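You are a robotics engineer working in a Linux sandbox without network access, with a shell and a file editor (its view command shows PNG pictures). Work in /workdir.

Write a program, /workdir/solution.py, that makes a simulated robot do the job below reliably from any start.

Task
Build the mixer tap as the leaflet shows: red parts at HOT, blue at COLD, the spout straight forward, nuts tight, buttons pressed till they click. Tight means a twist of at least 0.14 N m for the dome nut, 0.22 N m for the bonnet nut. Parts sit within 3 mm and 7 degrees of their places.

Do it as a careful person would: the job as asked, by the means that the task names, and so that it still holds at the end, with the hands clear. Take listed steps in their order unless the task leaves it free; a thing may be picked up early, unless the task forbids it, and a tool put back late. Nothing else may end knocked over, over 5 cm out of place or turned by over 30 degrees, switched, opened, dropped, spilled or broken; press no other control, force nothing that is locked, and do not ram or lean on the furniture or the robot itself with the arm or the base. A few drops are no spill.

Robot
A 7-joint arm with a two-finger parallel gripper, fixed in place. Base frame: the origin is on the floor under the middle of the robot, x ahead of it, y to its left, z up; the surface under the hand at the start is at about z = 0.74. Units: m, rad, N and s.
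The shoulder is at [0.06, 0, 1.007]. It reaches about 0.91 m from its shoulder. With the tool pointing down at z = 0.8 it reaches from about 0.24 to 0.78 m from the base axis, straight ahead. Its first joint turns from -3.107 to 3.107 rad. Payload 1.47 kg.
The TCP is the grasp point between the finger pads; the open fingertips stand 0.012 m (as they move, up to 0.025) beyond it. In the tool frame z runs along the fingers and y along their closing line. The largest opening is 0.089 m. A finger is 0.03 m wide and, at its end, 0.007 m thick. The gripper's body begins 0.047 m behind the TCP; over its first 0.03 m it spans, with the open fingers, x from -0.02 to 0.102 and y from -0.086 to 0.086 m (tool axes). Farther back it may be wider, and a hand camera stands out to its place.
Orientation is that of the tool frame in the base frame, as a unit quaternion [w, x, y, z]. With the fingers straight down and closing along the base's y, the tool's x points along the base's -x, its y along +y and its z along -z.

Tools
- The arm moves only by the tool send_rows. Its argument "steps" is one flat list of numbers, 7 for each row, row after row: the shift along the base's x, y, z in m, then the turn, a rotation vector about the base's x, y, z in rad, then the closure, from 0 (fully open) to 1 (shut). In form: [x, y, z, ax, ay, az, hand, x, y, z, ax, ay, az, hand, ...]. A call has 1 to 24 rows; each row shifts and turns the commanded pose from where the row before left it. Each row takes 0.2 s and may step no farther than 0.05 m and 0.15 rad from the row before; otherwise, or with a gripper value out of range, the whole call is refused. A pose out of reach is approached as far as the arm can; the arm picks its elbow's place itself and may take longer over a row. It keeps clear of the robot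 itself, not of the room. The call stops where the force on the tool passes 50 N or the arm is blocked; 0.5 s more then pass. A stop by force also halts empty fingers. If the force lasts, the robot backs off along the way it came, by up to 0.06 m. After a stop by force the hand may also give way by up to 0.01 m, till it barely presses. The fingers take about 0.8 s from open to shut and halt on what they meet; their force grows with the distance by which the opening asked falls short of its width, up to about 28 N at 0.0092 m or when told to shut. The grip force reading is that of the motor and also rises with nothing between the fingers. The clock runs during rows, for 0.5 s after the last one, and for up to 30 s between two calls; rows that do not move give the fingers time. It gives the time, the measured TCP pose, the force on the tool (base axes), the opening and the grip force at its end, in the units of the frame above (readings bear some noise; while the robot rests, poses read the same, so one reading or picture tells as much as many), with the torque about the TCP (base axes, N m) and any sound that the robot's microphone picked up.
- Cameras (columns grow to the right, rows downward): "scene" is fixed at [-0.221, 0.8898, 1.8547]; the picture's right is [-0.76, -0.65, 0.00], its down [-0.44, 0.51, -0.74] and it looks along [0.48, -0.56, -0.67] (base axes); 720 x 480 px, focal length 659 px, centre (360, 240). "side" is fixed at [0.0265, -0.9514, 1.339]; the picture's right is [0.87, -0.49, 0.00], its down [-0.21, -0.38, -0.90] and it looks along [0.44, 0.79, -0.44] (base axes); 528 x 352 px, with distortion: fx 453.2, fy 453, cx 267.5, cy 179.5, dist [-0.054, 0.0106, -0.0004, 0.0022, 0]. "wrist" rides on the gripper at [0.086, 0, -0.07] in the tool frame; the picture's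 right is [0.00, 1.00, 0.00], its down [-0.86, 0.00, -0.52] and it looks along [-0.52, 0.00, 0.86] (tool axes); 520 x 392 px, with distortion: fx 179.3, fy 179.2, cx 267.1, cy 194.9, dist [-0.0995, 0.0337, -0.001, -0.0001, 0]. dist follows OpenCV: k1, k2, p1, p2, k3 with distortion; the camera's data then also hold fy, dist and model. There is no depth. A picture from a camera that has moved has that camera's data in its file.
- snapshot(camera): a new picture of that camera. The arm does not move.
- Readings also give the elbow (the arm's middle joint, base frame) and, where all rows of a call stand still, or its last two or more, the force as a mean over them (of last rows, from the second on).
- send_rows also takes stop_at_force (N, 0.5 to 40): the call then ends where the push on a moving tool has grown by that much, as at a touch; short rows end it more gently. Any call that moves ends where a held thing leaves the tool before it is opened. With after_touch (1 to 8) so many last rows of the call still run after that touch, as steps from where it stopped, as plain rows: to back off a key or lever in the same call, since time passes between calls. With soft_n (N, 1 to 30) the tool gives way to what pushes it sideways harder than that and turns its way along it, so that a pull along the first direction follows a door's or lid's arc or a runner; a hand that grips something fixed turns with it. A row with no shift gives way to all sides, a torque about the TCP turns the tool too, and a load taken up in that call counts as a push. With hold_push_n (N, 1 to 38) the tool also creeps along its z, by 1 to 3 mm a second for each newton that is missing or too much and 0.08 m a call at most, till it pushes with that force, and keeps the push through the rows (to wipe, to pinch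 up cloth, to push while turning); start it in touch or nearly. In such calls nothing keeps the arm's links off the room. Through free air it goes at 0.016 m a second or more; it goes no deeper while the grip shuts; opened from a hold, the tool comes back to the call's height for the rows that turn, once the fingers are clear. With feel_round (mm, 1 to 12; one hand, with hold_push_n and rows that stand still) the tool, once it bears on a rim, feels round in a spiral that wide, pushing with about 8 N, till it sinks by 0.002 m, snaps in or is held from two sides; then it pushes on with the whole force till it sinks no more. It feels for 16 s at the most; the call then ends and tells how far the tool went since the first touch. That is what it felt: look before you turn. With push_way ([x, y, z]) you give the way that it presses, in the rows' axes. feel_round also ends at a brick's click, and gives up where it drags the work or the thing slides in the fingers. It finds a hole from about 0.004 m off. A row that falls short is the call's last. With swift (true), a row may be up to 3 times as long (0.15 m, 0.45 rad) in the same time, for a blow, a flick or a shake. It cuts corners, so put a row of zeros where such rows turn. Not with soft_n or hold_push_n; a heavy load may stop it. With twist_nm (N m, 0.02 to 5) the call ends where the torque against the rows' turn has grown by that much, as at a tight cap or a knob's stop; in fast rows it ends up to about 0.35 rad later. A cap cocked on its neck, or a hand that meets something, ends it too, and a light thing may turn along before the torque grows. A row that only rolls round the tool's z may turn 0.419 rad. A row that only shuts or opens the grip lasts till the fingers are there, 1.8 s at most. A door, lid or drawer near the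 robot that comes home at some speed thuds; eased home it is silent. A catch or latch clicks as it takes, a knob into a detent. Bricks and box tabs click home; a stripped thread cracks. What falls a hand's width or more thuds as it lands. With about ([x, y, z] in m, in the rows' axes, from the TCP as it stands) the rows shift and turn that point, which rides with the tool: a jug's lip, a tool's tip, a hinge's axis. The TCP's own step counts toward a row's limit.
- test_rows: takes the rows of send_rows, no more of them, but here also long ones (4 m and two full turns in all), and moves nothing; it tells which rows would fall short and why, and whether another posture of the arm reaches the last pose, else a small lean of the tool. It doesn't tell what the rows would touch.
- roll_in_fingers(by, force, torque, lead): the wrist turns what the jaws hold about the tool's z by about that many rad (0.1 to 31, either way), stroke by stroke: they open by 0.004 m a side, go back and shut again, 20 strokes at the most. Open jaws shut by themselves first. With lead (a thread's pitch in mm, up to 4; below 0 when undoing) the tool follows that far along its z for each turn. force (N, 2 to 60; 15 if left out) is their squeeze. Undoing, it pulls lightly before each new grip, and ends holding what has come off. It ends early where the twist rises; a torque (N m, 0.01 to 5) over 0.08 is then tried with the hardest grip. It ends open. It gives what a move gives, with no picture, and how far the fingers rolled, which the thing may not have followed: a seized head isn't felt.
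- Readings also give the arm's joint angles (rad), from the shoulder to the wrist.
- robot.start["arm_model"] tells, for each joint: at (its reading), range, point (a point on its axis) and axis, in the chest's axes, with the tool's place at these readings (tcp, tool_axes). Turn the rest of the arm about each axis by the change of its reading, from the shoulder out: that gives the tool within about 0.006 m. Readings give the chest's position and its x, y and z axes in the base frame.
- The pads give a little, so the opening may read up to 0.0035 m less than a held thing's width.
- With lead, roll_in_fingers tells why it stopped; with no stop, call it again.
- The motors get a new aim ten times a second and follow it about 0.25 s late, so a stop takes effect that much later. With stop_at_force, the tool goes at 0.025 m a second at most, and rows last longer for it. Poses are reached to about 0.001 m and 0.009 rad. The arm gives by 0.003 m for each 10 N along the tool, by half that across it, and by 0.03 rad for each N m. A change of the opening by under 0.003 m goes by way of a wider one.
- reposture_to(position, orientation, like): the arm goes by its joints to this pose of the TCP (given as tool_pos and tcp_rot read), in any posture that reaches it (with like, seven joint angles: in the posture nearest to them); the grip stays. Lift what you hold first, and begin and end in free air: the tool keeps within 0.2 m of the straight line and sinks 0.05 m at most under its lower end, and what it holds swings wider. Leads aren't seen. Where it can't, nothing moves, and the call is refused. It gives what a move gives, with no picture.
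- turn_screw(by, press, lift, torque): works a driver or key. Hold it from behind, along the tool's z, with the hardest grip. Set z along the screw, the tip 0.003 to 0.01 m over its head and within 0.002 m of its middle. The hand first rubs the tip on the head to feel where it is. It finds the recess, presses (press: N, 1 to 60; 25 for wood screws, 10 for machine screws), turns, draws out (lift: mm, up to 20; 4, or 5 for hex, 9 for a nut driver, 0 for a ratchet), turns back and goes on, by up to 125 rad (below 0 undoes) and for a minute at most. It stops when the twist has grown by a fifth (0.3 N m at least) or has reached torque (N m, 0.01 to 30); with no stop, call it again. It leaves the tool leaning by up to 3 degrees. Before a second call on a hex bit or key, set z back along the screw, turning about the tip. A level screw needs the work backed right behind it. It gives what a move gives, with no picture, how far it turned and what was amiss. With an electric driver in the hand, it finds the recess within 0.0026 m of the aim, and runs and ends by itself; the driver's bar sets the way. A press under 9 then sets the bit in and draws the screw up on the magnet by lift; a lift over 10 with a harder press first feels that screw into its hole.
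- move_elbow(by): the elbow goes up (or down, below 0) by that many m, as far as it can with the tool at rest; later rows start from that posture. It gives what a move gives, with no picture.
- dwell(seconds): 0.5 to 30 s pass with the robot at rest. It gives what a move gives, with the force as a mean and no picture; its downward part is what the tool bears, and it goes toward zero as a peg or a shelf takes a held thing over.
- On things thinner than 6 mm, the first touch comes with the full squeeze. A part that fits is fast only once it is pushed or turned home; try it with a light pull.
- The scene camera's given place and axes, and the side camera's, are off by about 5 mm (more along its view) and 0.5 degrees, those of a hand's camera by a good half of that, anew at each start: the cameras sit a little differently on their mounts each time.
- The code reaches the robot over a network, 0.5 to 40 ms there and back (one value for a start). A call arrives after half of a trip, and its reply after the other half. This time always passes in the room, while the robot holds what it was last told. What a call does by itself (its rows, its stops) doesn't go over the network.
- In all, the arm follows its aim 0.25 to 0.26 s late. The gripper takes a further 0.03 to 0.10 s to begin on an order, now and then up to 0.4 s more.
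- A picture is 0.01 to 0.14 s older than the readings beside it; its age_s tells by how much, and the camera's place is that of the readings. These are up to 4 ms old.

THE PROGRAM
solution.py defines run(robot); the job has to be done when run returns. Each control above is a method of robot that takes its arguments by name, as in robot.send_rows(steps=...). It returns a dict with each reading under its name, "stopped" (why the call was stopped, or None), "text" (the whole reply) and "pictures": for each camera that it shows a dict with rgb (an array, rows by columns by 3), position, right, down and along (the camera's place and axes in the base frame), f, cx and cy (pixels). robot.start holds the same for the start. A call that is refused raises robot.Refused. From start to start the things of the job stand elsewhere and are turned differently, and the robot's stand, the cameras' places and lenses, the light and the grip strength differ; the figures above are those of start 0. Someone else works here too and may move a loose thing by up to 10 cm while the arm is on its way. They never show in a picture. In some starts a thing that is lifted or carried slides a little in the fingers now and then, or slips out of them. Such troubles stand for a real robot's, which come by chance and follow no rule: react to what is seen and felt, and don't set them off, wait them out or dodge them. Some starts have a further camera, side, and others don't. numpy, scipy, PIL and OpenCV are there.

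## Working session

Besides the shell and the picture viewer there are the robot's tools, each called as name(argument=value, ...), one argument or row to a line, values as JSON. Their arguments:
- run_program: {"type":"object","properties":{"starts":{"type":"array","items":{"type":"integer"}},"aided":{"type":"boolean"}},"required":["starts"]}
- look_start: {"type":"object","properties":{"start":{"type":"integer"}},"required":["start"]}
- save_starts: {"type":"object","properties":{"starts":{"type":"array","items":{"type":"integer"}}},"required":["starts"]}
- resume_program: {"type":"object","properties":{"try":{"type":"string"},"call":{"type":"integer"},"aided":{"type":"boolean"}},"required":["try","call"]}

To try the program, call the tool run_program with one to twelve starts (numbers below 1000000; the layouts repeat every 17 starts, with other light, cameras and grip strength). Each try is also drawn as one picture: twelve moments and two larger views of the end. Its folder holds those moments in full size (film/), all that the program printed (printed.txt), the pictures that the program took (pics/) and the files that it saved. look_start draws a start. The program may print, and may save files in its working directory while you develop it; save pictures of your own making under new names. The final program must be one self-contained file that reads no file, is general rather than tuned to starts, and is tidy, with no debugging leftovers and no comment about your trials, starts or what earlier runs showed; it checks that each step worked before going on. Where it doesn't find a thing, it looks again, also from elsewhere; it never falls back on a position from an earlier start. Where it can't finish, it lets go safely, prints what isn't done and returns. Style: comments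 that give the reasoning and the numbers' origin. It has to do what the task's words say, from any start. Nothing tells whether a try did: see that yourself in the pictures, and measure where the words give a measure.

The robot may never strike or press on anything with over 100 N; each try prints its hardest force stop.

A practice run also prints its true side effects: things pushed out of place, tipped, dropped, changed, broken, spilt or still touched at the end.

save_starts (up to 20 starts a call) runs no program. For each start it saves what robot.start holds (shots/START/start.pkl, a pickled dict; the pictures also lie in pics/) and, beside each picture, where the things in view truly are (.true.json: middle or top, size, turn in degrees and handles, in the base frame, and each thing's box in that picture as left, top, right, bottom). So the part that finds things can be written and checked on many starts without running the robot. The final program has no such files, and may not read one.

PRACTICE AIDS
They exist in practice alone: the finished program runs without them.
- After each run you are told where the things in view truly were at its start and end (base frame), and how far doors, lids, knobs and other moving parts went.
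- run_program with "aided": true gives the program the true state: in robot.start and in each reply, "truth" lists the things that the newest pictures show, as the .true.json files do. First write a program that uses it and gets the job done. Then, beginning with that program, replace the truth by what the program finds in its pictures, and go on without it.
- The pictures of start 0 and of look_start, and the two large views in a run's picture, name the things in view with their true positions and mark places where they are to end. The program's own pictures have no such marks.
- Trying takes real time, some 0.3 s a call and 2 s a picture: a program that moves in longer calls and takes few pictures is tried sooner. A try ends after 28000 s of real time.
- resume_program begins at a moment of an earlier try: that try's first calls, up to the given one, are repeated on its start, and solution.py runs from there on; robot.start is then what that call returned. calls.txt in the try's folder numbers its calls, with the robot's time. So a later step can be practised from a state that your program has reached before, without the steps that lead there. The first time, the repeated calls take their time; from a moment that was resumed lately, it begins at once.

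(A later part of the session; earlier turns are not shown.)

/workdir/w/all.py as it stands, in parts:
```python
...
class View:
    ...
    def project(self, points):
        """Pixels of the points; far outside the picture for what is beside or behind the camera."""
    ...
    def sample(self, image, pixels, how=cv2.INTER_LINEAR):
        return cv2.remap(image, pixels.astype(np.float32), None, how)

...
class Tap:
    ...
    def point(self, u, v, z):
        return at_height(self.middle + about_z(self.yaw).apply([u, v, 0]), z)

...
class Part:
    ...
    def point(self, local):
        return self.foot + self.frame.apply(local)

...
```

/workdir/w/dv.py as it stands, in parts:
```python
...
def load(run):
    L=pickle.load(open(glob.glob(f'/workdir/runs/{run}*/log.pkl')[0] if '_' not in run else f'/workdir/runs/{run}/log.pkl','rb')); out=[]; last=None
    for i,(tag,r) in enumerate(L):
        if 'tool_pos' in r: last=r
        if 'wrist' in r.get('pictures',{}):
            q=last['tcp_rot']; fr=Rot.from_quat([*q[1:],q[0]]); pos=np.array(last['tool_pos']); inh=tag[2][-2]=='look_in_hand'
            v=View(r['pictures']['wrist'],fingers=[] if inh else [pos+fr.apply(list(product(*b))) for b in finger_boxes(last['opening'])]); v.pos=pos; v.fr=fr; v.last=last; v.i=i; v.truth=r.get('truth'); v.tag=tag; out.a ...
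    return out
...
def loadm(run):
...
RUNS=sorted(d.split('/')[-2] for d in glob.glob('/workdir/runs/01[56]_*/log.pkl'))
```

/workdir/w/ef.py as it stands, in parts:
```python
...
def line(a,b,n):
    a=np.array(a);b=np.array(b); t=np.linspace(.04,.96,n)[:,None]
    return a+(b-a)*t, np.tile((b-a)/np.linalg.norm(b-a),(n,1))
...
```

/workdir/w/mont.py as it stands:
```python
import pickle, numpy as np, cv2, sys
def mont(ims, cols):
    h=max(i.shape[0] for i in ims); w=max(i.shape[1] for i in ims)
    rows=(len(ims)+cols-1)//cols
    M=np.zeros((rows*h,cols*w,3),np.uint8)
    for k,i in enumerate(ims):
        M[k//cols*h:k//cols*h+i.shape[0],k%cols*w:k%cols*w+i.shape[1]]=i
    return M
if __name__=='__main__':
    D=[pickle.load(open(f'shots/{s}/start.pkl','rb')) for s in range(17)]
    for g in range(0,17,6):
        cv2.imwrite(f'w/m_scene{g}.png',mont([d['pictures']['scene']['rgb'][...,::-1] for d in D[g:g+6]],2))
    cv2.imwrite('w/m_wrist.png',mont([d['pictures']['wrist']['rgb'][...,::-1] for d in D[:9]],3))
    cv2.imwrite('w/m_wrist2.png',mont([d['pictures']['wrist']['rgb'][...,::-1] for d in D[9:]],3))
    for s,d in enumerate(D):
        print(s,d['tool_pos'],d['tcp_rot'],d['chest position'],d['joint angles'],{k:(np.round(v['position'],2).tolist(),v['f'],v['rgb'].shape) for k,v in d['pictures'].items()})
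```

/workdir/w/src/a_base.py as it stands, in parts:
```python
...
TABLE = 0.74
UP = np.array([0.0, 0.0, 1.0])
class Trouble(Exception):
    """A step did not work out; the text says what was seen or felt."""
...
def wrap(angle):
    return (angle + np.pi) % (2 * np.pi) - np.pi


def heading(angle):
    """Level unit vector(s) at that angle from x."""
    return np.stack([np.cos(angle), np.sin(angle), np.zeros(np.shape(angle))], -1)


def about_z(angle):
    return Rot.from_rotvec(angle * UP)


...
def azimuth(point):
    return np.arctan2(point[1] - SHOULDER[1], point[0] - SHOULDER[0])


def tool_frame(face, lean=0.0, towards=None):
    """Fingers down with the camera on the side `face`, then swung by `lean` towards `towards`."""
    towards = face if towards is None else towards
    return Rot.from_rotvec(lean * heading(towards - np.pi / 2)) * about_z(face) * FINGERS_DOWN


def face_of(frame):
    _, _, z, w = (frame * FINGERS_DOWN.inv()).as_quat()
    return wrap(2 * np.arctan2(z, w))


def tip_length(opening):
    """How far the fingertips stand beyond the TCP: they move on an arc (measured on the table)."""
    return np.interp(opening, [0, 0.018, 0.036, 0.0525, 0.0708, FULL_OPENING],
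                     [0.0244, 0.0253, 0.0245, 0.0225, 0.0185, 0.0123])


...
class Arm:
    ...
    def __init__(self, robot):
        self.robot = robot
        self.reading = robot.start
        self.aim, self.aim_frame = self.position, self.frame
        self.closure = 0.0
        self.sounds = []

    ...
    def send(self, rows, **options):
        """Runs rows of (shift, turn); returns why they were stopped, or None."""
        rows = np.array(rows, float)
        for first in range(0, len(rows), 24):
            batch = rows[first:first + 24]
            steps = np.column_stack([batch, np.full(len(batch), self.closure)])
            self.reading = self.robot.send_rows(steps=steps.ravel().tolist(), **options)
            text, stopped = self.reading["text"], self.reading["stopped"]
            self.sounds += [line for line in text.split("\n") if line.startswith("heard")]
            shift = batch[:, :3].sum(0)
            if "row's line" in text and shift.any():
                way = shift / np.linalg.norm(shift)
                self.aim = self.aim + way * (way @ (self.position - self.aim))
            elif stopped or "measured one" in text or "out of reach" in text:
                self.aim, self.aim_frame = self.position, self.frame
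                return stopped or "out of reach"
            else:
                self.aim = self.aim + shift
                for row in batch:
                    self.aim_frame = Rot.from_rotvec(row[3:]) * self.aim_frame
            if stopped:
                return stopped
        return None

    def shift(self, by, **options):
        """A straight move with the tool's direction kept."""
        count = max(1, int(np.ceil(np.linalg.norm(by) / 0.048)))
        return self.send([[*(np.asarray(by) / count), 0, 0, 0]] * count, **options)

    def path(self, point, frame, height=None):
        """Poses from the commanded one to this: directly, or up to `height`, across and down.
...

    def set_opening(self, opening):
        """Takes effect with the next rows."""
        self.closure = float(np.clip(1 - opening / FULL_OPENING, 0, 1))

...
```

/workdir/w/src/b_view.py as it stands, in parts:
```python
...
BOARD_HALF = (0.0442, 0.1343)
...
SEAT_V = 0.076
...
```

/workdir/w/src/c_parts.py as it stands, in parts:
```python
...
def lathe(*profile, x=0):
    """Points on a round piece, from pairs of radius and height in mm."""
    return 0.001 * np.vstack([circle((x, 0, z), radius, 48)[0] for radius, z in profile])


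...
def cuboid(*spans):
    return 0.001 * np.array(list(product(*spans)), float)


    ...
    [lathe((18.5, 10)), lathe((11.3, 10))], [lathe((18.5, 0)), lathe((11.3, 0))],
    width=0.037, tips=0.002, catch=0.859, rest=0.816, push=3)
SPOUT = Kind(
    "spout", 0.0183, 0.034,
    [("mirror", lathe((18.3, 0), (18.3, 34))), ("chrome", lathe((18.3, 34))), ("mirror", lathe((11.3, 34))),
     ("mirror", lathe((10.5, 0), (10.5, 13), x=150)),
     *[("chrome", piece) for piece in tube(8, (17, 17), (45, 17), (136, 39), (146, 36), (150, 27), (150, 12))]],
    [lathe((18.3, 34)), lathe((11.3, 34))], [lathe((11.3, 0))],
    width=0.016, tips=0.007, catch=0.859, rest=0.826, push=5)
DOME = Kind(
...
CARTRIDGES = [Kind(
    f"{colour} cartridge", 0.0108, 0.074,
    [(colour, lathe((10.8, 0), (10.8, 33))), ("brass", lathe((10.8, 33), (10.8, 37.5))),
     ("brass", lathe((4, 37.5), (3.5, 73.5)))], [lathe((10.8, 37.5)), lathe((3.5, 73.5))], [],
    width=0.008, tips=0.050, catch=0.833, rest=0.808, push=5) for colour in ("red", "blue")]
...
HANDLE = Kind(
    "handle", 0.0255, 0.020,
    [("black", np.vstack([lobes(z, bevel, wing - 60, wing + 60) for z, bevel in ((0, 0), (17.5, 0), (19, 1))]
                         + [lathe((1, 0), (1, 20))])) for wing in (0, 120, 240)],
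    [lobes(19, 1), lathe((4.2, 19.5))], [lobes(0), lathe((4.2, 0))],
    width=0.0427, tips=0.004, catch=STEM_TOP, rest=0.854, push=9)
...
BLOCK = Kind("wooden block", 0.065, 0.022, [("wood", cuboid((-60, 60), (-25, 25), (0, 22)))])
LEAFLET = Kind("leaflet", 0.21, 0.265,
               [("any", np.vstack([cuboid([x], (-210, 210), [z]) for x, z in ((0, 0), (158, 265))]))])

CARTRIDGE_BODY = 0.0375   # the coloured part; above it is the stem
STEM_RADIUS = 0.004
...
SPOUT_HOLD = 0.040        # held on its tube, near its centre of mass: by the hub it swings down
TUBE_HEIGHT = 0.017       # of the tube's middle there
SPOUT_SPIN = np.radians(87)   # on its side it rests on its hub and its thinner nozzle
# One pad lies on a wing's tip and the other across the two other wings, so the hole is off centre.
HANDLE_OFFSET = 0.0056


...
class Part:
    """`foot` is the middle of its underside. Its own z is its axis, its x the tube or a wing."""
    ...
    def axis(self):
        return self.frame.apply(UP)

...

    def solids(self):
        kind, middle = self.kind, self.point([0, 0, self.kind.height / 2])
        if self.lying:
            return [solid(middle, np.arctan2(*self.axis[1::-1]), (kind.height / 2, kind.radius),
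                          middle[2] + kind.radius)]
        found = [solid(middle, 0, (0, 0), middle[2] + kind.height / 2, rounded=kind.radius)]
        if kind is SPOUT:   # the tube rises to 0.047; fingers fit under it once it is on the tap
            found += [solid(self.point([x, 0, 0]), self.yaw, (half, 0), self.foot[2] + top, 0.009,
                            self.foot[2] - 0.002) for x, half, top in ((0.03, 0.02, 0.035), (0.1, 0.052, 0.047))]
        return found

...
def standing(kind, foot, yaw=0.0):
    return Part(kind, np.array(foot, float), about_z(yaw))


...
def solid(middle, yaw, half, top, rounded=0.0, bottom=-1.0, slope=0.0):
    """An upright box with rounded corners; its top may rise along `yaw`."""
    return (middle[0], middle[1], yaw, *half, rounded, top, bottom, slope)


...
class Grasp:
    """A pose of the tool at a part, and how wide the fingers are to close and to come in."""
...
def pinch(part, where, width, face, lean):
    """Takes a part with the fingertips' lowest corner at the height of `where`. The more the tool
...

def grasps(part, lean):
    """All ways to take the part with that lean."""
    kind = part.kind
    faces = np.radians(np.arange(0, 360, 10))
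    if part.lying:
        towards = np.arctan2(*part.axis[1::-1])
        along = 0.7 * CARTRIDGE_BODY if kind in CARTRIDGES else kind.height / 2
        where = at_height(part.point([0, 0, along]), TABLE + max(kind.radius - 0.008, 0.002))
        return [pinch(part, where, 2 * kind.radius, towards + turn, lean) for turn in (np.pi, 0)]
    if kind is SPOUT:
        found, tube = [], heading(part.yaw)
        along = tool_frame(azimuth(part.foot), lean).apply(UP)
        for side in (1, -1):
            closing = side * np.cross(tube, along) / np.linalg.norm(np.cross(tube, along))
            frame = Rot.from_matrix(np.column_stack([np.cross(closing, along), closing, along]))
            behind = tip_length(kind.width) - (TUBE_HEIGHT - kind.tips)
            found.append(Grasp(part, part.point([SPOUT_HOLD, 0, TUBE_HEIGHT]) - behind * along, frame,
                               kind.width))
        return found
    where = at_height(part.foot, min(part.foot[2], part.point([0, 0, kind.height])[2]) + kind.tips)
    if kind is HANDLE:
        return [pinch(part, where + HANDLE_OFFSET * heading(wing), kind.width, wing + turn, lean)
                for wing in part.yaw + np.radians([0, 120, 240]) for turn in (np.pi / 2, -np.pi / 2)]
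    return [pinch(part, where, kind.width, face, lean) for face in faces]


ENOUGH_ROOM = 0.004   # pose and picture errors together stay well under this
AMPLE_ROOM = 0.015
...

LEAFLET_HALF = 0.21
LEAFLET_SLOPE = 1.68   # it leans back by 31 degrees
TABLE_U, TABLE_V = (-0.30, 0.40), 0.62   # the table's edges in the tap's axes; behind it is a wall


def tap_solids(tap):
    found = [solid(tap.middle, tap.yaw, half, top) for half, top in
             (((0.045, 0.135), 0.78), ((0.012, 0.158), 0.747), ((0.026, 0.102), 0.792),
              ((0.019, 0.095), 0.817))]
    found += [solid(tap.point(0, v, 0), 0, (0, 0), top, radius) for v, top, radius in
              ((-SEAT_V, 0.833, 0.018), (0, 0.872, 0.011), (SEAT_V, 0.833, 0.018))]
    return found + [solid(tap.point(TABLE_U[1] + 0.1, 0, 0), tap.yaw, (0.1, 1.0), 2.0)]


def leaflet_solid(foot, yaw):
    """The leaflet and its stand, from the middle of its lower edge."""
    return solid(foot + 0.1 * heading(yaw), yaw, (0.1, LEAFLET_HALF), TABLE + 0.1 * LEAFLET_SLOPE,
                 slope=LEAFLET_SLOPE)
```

```bash
cd /workdir/runs && for f in 01[56]_*/dbg.txt; do echo -n "$f: "; awk '/== fit cart|== fit red cart/{exit} /true swing/{printf "%s ", $(NF-2)} /tightened dome/{printf "| "} /straighten/{printf "S "}' $f; echo; done; grep -h "twists" 01[56]*/dbg.txt | sed 's/\] \[.*//' | cut -c1-120 | tr '\n' ';'; grep -h "turn " 016_start25/dbg.txt | cut -c1-200 | head -14
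```

```text
015_start0/dbg.txt: -90.9 | -93.9 -93.9 S -89.9 
015_start13/dbg.txt: -90.0 | -93.0 -93.0 S -90.0 
015_start2/dbg.txt: -90.3 | -91.3 -91.3 S -90.3 
016_start18/dbg.txt: -74.2 | S 
016_start20/dbg.txt: 
016_start21/dbg.txt: -90.1 | -92.1 -92.1 S -90.1 
016_start22/dbg.txt: -90.0 | -94.0 -94.0 S -91.0 
016_start23/dbg.txt: -90.0 | -92.0 -92.0 S -90.0 
016_start24/dbg.txt: 
016_start25/dbg.txt: -89.0 | -92.0 -92.0 S -90.0 
016_start26/dbg.txt: -89.0 | -90.0 -90.0 S -90.0 
016_start27/dbg.txt: -89.3 | -92.3 -92.3 S -90.3 
016_start28/dbg.txt: -88.9 | -90.9 -90.9 S -89.9 
016_start29/dbg.txt: -89.2 | -90.2 -90.2 S -90.2 
016_start32/dbg.txt: -90.3 | -93.3 -93.3 S -90.3 
[134] twists [0.37;[318] twists [0.6;[356] twists [0.53;[144] twists [0.26;[249] twists [0.57;[285] twists [0.52;[121] twists [0.16, 0.24, 0.24, 0.24, 0.39, 0.4;[116] twists [0.21, 0.26, 0.25;[188] twists [0.52;[226] twists [0.48;[129] twists [0.24, 0.28, 0.21, 0.37, 0.41;[199] twists [0.4;[237] twists [0.41;[418] twists [0.2, 0.2, 0.24, 0.23, 0.29, 0.31;[491] twists [0.5;[528] twists [0.49;[116] twists [0.08, -0.03, 0.22, 0.25, 0.23, 0.29, 0.24, 0.21, 0.4, 0.39;[271] twists [0.57;[333] twists [0.48;[118] twists [0.25;[187] twists [0.36;[228] twists [0.39;[150] twists [0.26;[219] twists [0.45;[257] twists [0.38;[144] twists [0.24, 0.24, 0.32, 0.4;[84] turn 5.26 of 5.26 None [-0.02, -0.01, 0.05] [-1.1, -0.2, 0.1] 27.7 0.9003 []
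[89] turn 5.40 of 5.40 None [-0.03, 0.05, 0.07] [-1.4, -0.3, -0.5] 11.7 0.8989 []
[94] turn 5.40 of 5.40 None [-0.05, 0.04, 0.02] [-2.9, -2.1, 1.4] 11.1 0.8976 []
[99] turn 5.40 of 5.40 None [-0.01, 0.06, 0.01] [-4.3, 0.6, 3.5] 11.2 0.8967 []
[104] turn 5.40 of 5.40 None [0.01, 0.05, 0.0] [-1.6, 0.2, 1.7] 10.9 0.8947 []
[109] turn 5.40 of 5.40 None [-0.07, 0.13, 0.08] [-4.9, -0.2, 3.8] 11.5 0.8933 []
[114] turn 5.40 of 5.40 None [0.01, -0.04, 0.02] [2.2, 2.2, -0.5] 11.0 0.8916 []
[119] turn 0.99 of 5.40 stopped in row 4: the torque grew by the amount asked; the commanded pose is now the measured one [-0.03, 0.01, -0.09] [-0.8, 0.2, -0.2] 11.2 0.8906 []
[124] turn 0.03 of 1.50 stopped in row 2: the torque grew by the amount asked; the commanded pose is now the measured one [0.02, 0.06, -0.22] [-0.6, -0.7, 1.3] 28.1 0.8909 []
[178] turn 5.28 of 5.28 None [0.14, -0.09, 0.06] [0.2, 3.7, -5.3] 27.4 0.8613 []
[183] turn 5.40 of 5.40 None [0.04, 0.03, -0.02] [-1.6, 1.4, 1.8] 16.3 0.8609 []
[188] turn 5.40 of 5.40 None [-0.07, -0.02, 0.01] [0.1, 1.1, 0.4] 16.2 0.8592 []
[193] turn 3.05 of 5.40 stopped in row 10: the torque grew by the amount asked; the commanded pose is now the measured one [0.05, 0.0, -0.01] [1.0, 1.2, -0.2] 16.7 0.8587 []
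[198] turn 0.01 of 1.50 stopped in row 2: the torque grew by the amount asked; the commanded pose is now the measured one [0.03, 0.01, 0.01] [1.1, 1.0, -0.3] 27.9 0.8594 []
```

```bash
cd /workdir/w && cat > t6.py <<'E'
from dv import *
ims=[]
for r in RUNS[:12]:
    V,tap=loadm(r); v=V[0]
    P=np.array([[tap.point(-.0445,y,z) for y in np.arange(.135,-.135,-.0006)] for z in np.arange(.785,.735,-.0006)])
    ims.append(v.sample(v.picture['rgb'],v.project(P))[...,::-1])
cv2.imwrite('/tmp/a.png',np.hstack([np.vstack(ims[:6]),np.vstack(ims[6:])]))
E
python3 t6.py >/dev/null
```

```text
(no output)
```

View /tmp/a.png

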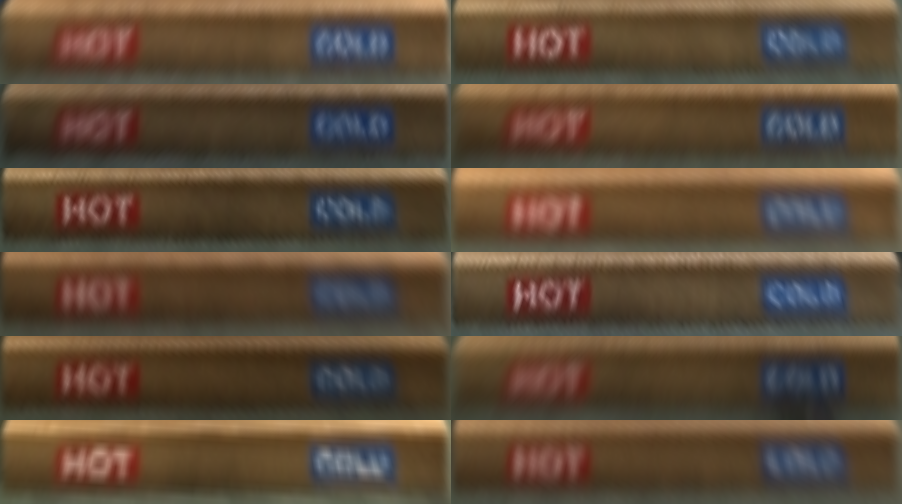

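```bash
cd /workdir/runs && python3 - <<'E'
import glob,re,numpy as np
for f in sorted(glob.glob('016_*/dbg.txt')):
    o=[];n=0
    for l in open(f):
        m=re.search(r'inhand (.*?) \[(.*?)\] tilt ([\d.]+)',l)
        if m:
            e=np.array(m.group(2).split(),float); n+=1
            if abs(e[0])>1.6 or abs(e[2])>1.8 or (float(m.group(3))>1 and 'spout' not in l): o.append('%d:%s %s t%s'%(n,m.group(1)[:6],e,m.group(3)))
    print(f[4:11],n,' | '.join(o))
E
grep -h -A3 "TROUBLE" 016_start{22,23,26}/dbg.txt | grep TROUBLE | cut -c1-150 | sort | uniq -c | sort -rn | head
```

```text
start18 16 1:handle [ 3.9 -4.3  0.1] t0 | 13:handle [-3.6  4.5  0.2] t0
start20 0 
start21 18 2:handle [ 3.6 -3.9  0.1] t0 | 15:handle [ 5.  -4.4  0.1] t0 | 16:handle [-3.6 -4.5 -0.4] t0
start22 4 
start23 10 6:bonnet [0.3 0.6 2.2] t0 | 10:handle [-4.4  3.7  0. ] t0
start24 0 
start25 15 11:handle [ 5.2 -3.8  0.2] t0 | 12:handle [-4.4  3.7 -0.1] t0
start26 16 2:handle [-4.  -3.7  0.2] t0 | 6:dome n [ 0.6 -0.7 -0.7] t2 | 7:red ca [ 0.4 -0.4 17.4] t0 | 13:handle [-4.6 -3.8  0.3] t0
start27 18 8:bonnet [-2.2 -0.2  6.5] t2 | 13:handle [9.5 4.6 0.3] t0 | 14:handle [8.8 4.8 0.7] t1 | 16:handle [-4.4  4.2  3.2] t5
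start28 11 11:handle [-4.3  3.5  0.1] t0
start29 16 2:bonnet [0.3 0.2 4.1] t0
start32 6 
      1 [98] TROUBLE the hand has no room at the handle []
      1 [80] TROUBLE the hand has no room at the handle []
      1 [62] TROUBLE the hand has no room at the handle []
      1 [44] TROUBLE the hand has no room at the handle []
      1 [363] TROUBLE the hand has no room at the handle []
      1 [345] TROUBLE the hand has no room at the handle []
      1 [327] TROUBLE the hand has no room at the handle []
      1 [309] TROUBLE the hand has no room at the handle []
      1 [291] TROUBLE the hand has no room at the handle []
      1 [278] TROUBLE the fingers did not find the handle []
```

```bash
cd /workdir/w && rm -rf src_v2 && cp -r src src_v2 && python3 - <<'E'
import re
def sub(f,a,b,n=1):
    s=open(f).read(); assert s.count(a)>=1,(f,a); open(f,'w').write(s.replace(a,b,n))
A='src/a_base.py'
sub(A,'''    def shift(self, by, **options):
        """A straight move with the tool's direction kept."""
        count = max(1, int(np.ceil(np.linalg.norm(by) / 0.048)))
        return self.send([[*(np.asarray(by) / count), 0, 0, 0]] * count, **options)
''','''    def shift(self, by, step=0.048, **options):
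        """A straight move with the tool's direction kept."""
        count = max(1, int(np.ceil(np.linalg.norm(by) / step)))
        return self.send([[*(np.asarray(by) / count), 0, 0, 0]] * count, **options)

    def feel(self, by, force=5):
        """A slow move that ends at a touch. Short rows are reached three times as exactly as long."""
        stopped = self.shift(by, 0.005, stop_at_force=force)
        if stopped and "force" not in stopped:
            raise Trouble(f"a slow move was stopped: {stopped}")
        return bool(stopped)
''')
sub(A,'''    def set_opening(self, opening):''','''    def raise_elbow(self):
        """Brings the elbow back into the plane of the arm, where joints 3 and 5 read nil."""
        self.reading = self.robot.reposture_to(
            position=self.reading["tool_pos"], orientation=self.reading["tcp_rot"],
            like=[azimuth(self.aim), 0, 0, 1.7, 0, 1.7, wrap(self.roll)])
        self.aim, self.aim_frame = self.position, self.frame

    def set_opening(self, opening):''')
sub(A,'''            self.sounds += [line for line in text.split("\\n") if line.startswith("heard")]
''','''            self.heard += " ".join(line for line in text.split("\\n") if line.startswith("heard"))
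''')
sub(A,'self.sounds = []','self.heard = ""')

B='src/b_view.py'
s=open(B).read()
s=s.rstrip()+'''


def read_hot_side(tap, view):
    """The sign of v at the red label; the labels are on the board's front, under the seats."""
    warmth = {}
    for side in (-1, 1):
        label = np.array([[tap.point(-BOARD_HALF[0], side * SEAT_V + v, z) for v in np.linspace(-0.02, 0.02, 20)]
                          for z in np.linspace(0.751, 0.766, 8)])
        red, _, blue = view.sample(view.rgb, view.project(label)).mean((0, 1))
        warmth[side] = red / blue
    return max(warmth, key=warmth.get)


'''
open(B,'w').write(s)

C='src/c_parts.py'
sub(C,'width=0.037, tips=0.002, catch=0.859','width=0.037, tips=0.002, catch=0.855')
sub(C,'width=0.016, tips=0.007, catch=0.859','width=0.016, tips=0.007, catch=0.855')
sub(C,'''    def solids(self):
        kind, middle = self.kind, self.point([0, 0, self.kind.height / 2])
        if self.lying:
            return [solid(middle, np.arctan2(*self.axis[1::-1]), (kind.height / 2, kind.radius),
                          middle[2] + kind.radius)]
        found =''','''    def flipped(self):
        """The same outline with the ends exchanged."""
        return Part(self.kind, self.point(self.kind.height * UP), self.frame * Rot.from_rotvec([np.pi, 0, 0]))

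    @cached_property
    def cloud(self):
        return self.point(np.vstack([points for _, points in self.kind.pieces]))

    @cached_property
    def solids(self):
        kind, middle = self.kind, self.point([0, 0, self.kind.height / 2])
        if kind is LEAFLET:   # with its stand behind it
            return [solid(self.point([0.1, 0, 0]), self.yaw, (0.1, kind.radius), TABLE + 0.1 * LEAFLET_SLOPE,
                          slope=LEAFLET_SLOPE)]
        if self.lying or kind is BLOCK:
            yaw = np.arctan2(*self.axis[1::-1]) if self.lying else self.yaw
            points = about_z(-yaw).apply(self.cloud)
            low, high = points.min(0), points.max(0)
            return [solid(about_z(yaw).apply((low + high) / 2), yaw, (high - low)[:2] / 2, high[2])]
        found =''')
sub(C,'''CARTRIDGE_BODY = 0.0375 ''','''LEAFLET_SLOPE = 265 / 158
CARTRIDGE_BODY = 0.0375 ''')
s=open(C).read()
i=s.index('LEAFLET_HALF = 0.21')
s=s[:i]+'''TABLE_U, TABLE_V = (-0.30, 0.40), 0.62   # the table's edges in the tap's axes; behind it is a wall
# The tap body in mm: boxes by their half sizes along u and v, then its three sockets by their radius.
TAP_BOXES = (((45, 135), 0, 40), ((12, 158), 0, 7), ((26, 102), 40, 52), ((19, 95), 52, 77))
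TAP_SOCKETS = ((-SEAT_V, 18, 93), (0, 11, 132), (SEAT_V, 18, 93))


def tap_solids(tap):
    found = [solid(tap.middle, tap.yaw, 0.001 * np.array(half), TABLE + 0.001 * top) for half, _, top in TAP_BOXES]
    found += [solid(tap.point(0, v, 0), 0, (0, 0), TABLE + 0.001 * top, 0.001 * r) for v, r, top in TAP_SOCKETS]
    return found + [solid(tap.point(TABLE_U[1] + 0.1, 0, 0), tap.yaw, (0.1, 1.0), 2.0)]


def tap_clouds(tap):
    found = [cuboid((-u, u), (-v, v), heights) for (u, v), *heights in TAP_BOXES]
    found += [lathe((r, 70), (r, top)) + [0, v, 0] for v, r, top in TAP_SOCKETS]
    return [tap.point(0, 0, TABLE) + about_z(tap.yaw).apply(points) for points in found]


'''
i=s.index('def grasps(part, lean):'); j=s.index('ENOUGH_ROOM = ')
s=s[:i]+'''def grasps(part, lean, exact=False):
    """The ways to take the part with that lean; if `exact`, only those in which it can't turn."""
    kind = part.kind
    if kind is SPOUT:
        # On its side it is taken leaning towards its top, on its foot leaning towards the robot.
        found, tube = [], heading(part.yaw)
        towards = np.arctan2(*-part.axis[1::-1]) if part.lying else azimuth(part.foot)
        along = tool_frame(towards, lean).apply(UP)
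        behind = tip_length(kind.width) - (0.006 if part.lying else TUBE_HEIGHT - kind.tips)
        for side in (1, -1):
            closing = side * np.cross(tube, along) / np.linalg.norm(np.cross(tube, along))
            frame = Rot.from_matrix(np.column_stack([np.cross(closing, along), closing, along]))
            found.append(Grasp(part, part.point([SPOUT_HOLD, 0, TUBE_HEIGHT]) - behind * along, frame,
                               kind.width))
        return found
    if part.lying:
        faces = np.arctan2(*part.axis[1::-1]) + np.array([np.pi, 0])
    elif kind is HANDLE:
        faces = part.yaw + np.radians(np.arange(30, 360, 60) if exact else np.arange(0, 360, 10))
    else:
        faces = np.radians(np.arange(0, 360, 10))
    found = []
    for face in faces:
        closing = heading(face + np.pi / 2)
        middle = part.point([0, 0, 0.7 * CARTRIDGE_BODY if kind in CARTRIDGES else kind.height / 2])
        across = (part.cloud - middle) @ closing
        where, width = middle + closing * (across.max() + across.min()) / 2, kind.width
        if part.lying:   # the pads reach well under its widest line
            width = np.ptp(across)
            where[2] = max(part.cloud[across > across.max() - 1e-4, 2].mean() - 0.008, TABLE + 0.002)
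        else:
            where[2] = part.cloud[:, 2].min() + kind.tips
        found.append(pinch(part, where, width, face, lean))
    return found


'''+s[j:]
s=s.replace('''# One pad lies on a wing's tip and the other across the two other wings, so the hole is off centre.
HANDLE_OFFSET = 0.0056
''','')
open(C,'w').write(s)
E
python3 - <<'E'
import sys; sys.path.insert(0,'/workdir/w')
from dv import *
p=standing(HANDLE,[.4,0,.74],0)
for g in grasps(p,0,True): print(np.degrees(face_of(g.frame)).round(), (g.point-p.foot)*1e3)
for f in range(0,70,10): a=p.cloud@heading(np.radians(f)); print(f,np.ptp(a).round(4))
E
```

```text
30.0 [-2.3575  4.0833 27.6879]
90.0 [ 4.715  -0.     27.6879]
150.0 [-2.3575 -4.0833 27.6879]
-150.0 [-2.3575  4.0833 27.6879]
-90.0 [ 4.715  -0.     27.6879]
-30.0 [-2.3575 -4.0833 27.6879]
0 0.0424
10 0.0445
20 0.046
30 0.0464
40 0.046
50 0.0445
60 0.0424
```

```bash
cd /workdir/w && grep -n "HANDLE_OFFSET" src_v1/*.py; python3 - <<'E'
import sys; sys.path.insert(0,'/workdir/w')
from dv import *
import json
t=[x for x in json.load(open(glob.glob('/workdir/shots/0/pics/*wrist.true.json')[0] if glob.glob('/workdir/shots/0/pics/*wrist.true.json') else glob.glob('/workdir/shots/0/*wrist*true.json')[0]))] 
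print([x for x in t if 'handle' in str(x)][:1])
for r in RUNS:
    V,tap=loadm(r)
    for v in V:
        if v.tag[2][-2]=='look_in_hand':
            for t in v.truth:
                if 'handle' in t['name'] and t['centre'][2]>.85 and np.linalg.norm(t['centre']-v.pos)<.04:
                    y=np.radians(t['yaw']); c=v.fr.inv().apply(t['centre']-v.pos)*1e3; w=v.fr.inv().apply(heading(y))
                    print(r,c.round(1),'wing',np.degrees(np.arctan2(w[1],w[0])).round(),'hole5.6',(c-5.6*w).round(1)[:2],'size',t['size'],'open',v.last['opening'])
E
```

```text
src_v1/c_parts.py:40:HANDLE_OFFSET = 0.0042
src_v1/c_parts.py:220:        return [pinch(part, where + HANDLE_OFFSET * heading(wing), kind.width, wing + turn, lean)
[]
015_start0 [ 0.3 -0.2 19.6] wing -90.0 hole5.6 [0.3 5.4] size [0.043, 0.049, 0.02] open 0.0432
015_start0 [ 6.7 -8.3 16.7] wing -30.0 hole5.6 [ 1.9 -5.5] size [0.043, 0.049, 0.02] open 0.0428
015_start13 [-1.2  8.6 17.3] wing 150.0 hole5.6 [3.6 5.8] size [0.043, 0.049, 0.02] open 0.0427
015_start13 [-1.9  8.6 19.1] wing 151.0 hole5.6 [2.9 5.9] size [0.043, 0.049, 0.02] open 0.0427
015_start2 [ 2.6 -0.2 20. ] wing -89.0 hole5.6 [2.5 5.4] size [0.043, 0.049, 0.02] open 0.043
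015_start2 [ 5.6 -8.3 17.1] wing -30.0 hole5.6 [ 0.8 -5.5] size [0.043, 0.049, 0.02] open 0.0427
016_start18 [ 1.1 -0.4 17.9] wing -90.0 hole5.6 [1.1 5.2] size [0.043, 0.049, 0.02] open 0.0431
016_start18 [-6.2  8.7 17.8] wing 150.0 hole5.6 [-1.4  5.9] size [0.043, 0.049, 0.02] open 0.0428
016_start21 [ 4.4 -8.6 15.9] wing -30.0 hole5.6 [-0.4 -5.9] size [0.043, 0.049, 0.02] open 0.0428
016_start21 [-2.2 -8.7 16.1] wing -150.0 hole5.6 [ 2.6 -5.9] size [0.043, 0.049, 0.02] open 0.0432
016_start23 [-4.   7.9 18.4] wing 150.0 hole5.6 [0.9 5.1] size [0.043, 0.049, 0.02] open 0.043
016_start25 [ 8.  -8.  20.8] wing -30.0 hole5.6 [ 3.2 -5.1] size [0.043, 0.049, 0.02] open 0.0428
016_start25 [-3.7  7.9 14.5] wing 151.0 hole5.6 [1.2 5.1] size [0.043, 0.049, 0.02] open 0.0433
016_start26 [-3.1 -8.  19.5] wing -150.0 hole5.6 [ 1.7 -5.2] size [0.043, 0.049, 0.02] open 0.0428
016_start26 [-0.1  0.3 18.7] wing 90.0 hole5.6 [-0.1 -5.3] size [0.043, 0.049, 0.02] open 0.0429
016_start27 [11.3  8.8 17.9] wing 33.0 hole5.6 [6.6 5.7] size [0.043, 0.049, 0.02] open 0.0424
016_start27 [ 0.3 -0.5 20.5] wing 90.0 hole5.6 [ 0.3 -6.1] size [0.043, 0.049, 0.02] open 0.0432
016_start27 [-6.1  8.4 22. ] wing 149.0 hole5.6 [-1.3  5.5] size [0.043, 0.049, 0.02] open 0.0431
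016_start28 [-5.1  7.7 21.4] wing 150.0 hole5.6 [-0.2  4.9] size [0.043, 0.049, 0.02] open 0.0435
016_start29 [ 0.9 -0.6 18.4] wing 90.0 hole5.6 [ 0.8 -6.2] size [0.043, 0.049, 0.02] open 0.0429
016_start29 [ 1.9  0.1 17.9] wing 90.0 hole5.6 [ 1.9 -5.5] size [0.043, 0.049, 0.02] open 0.0427
```

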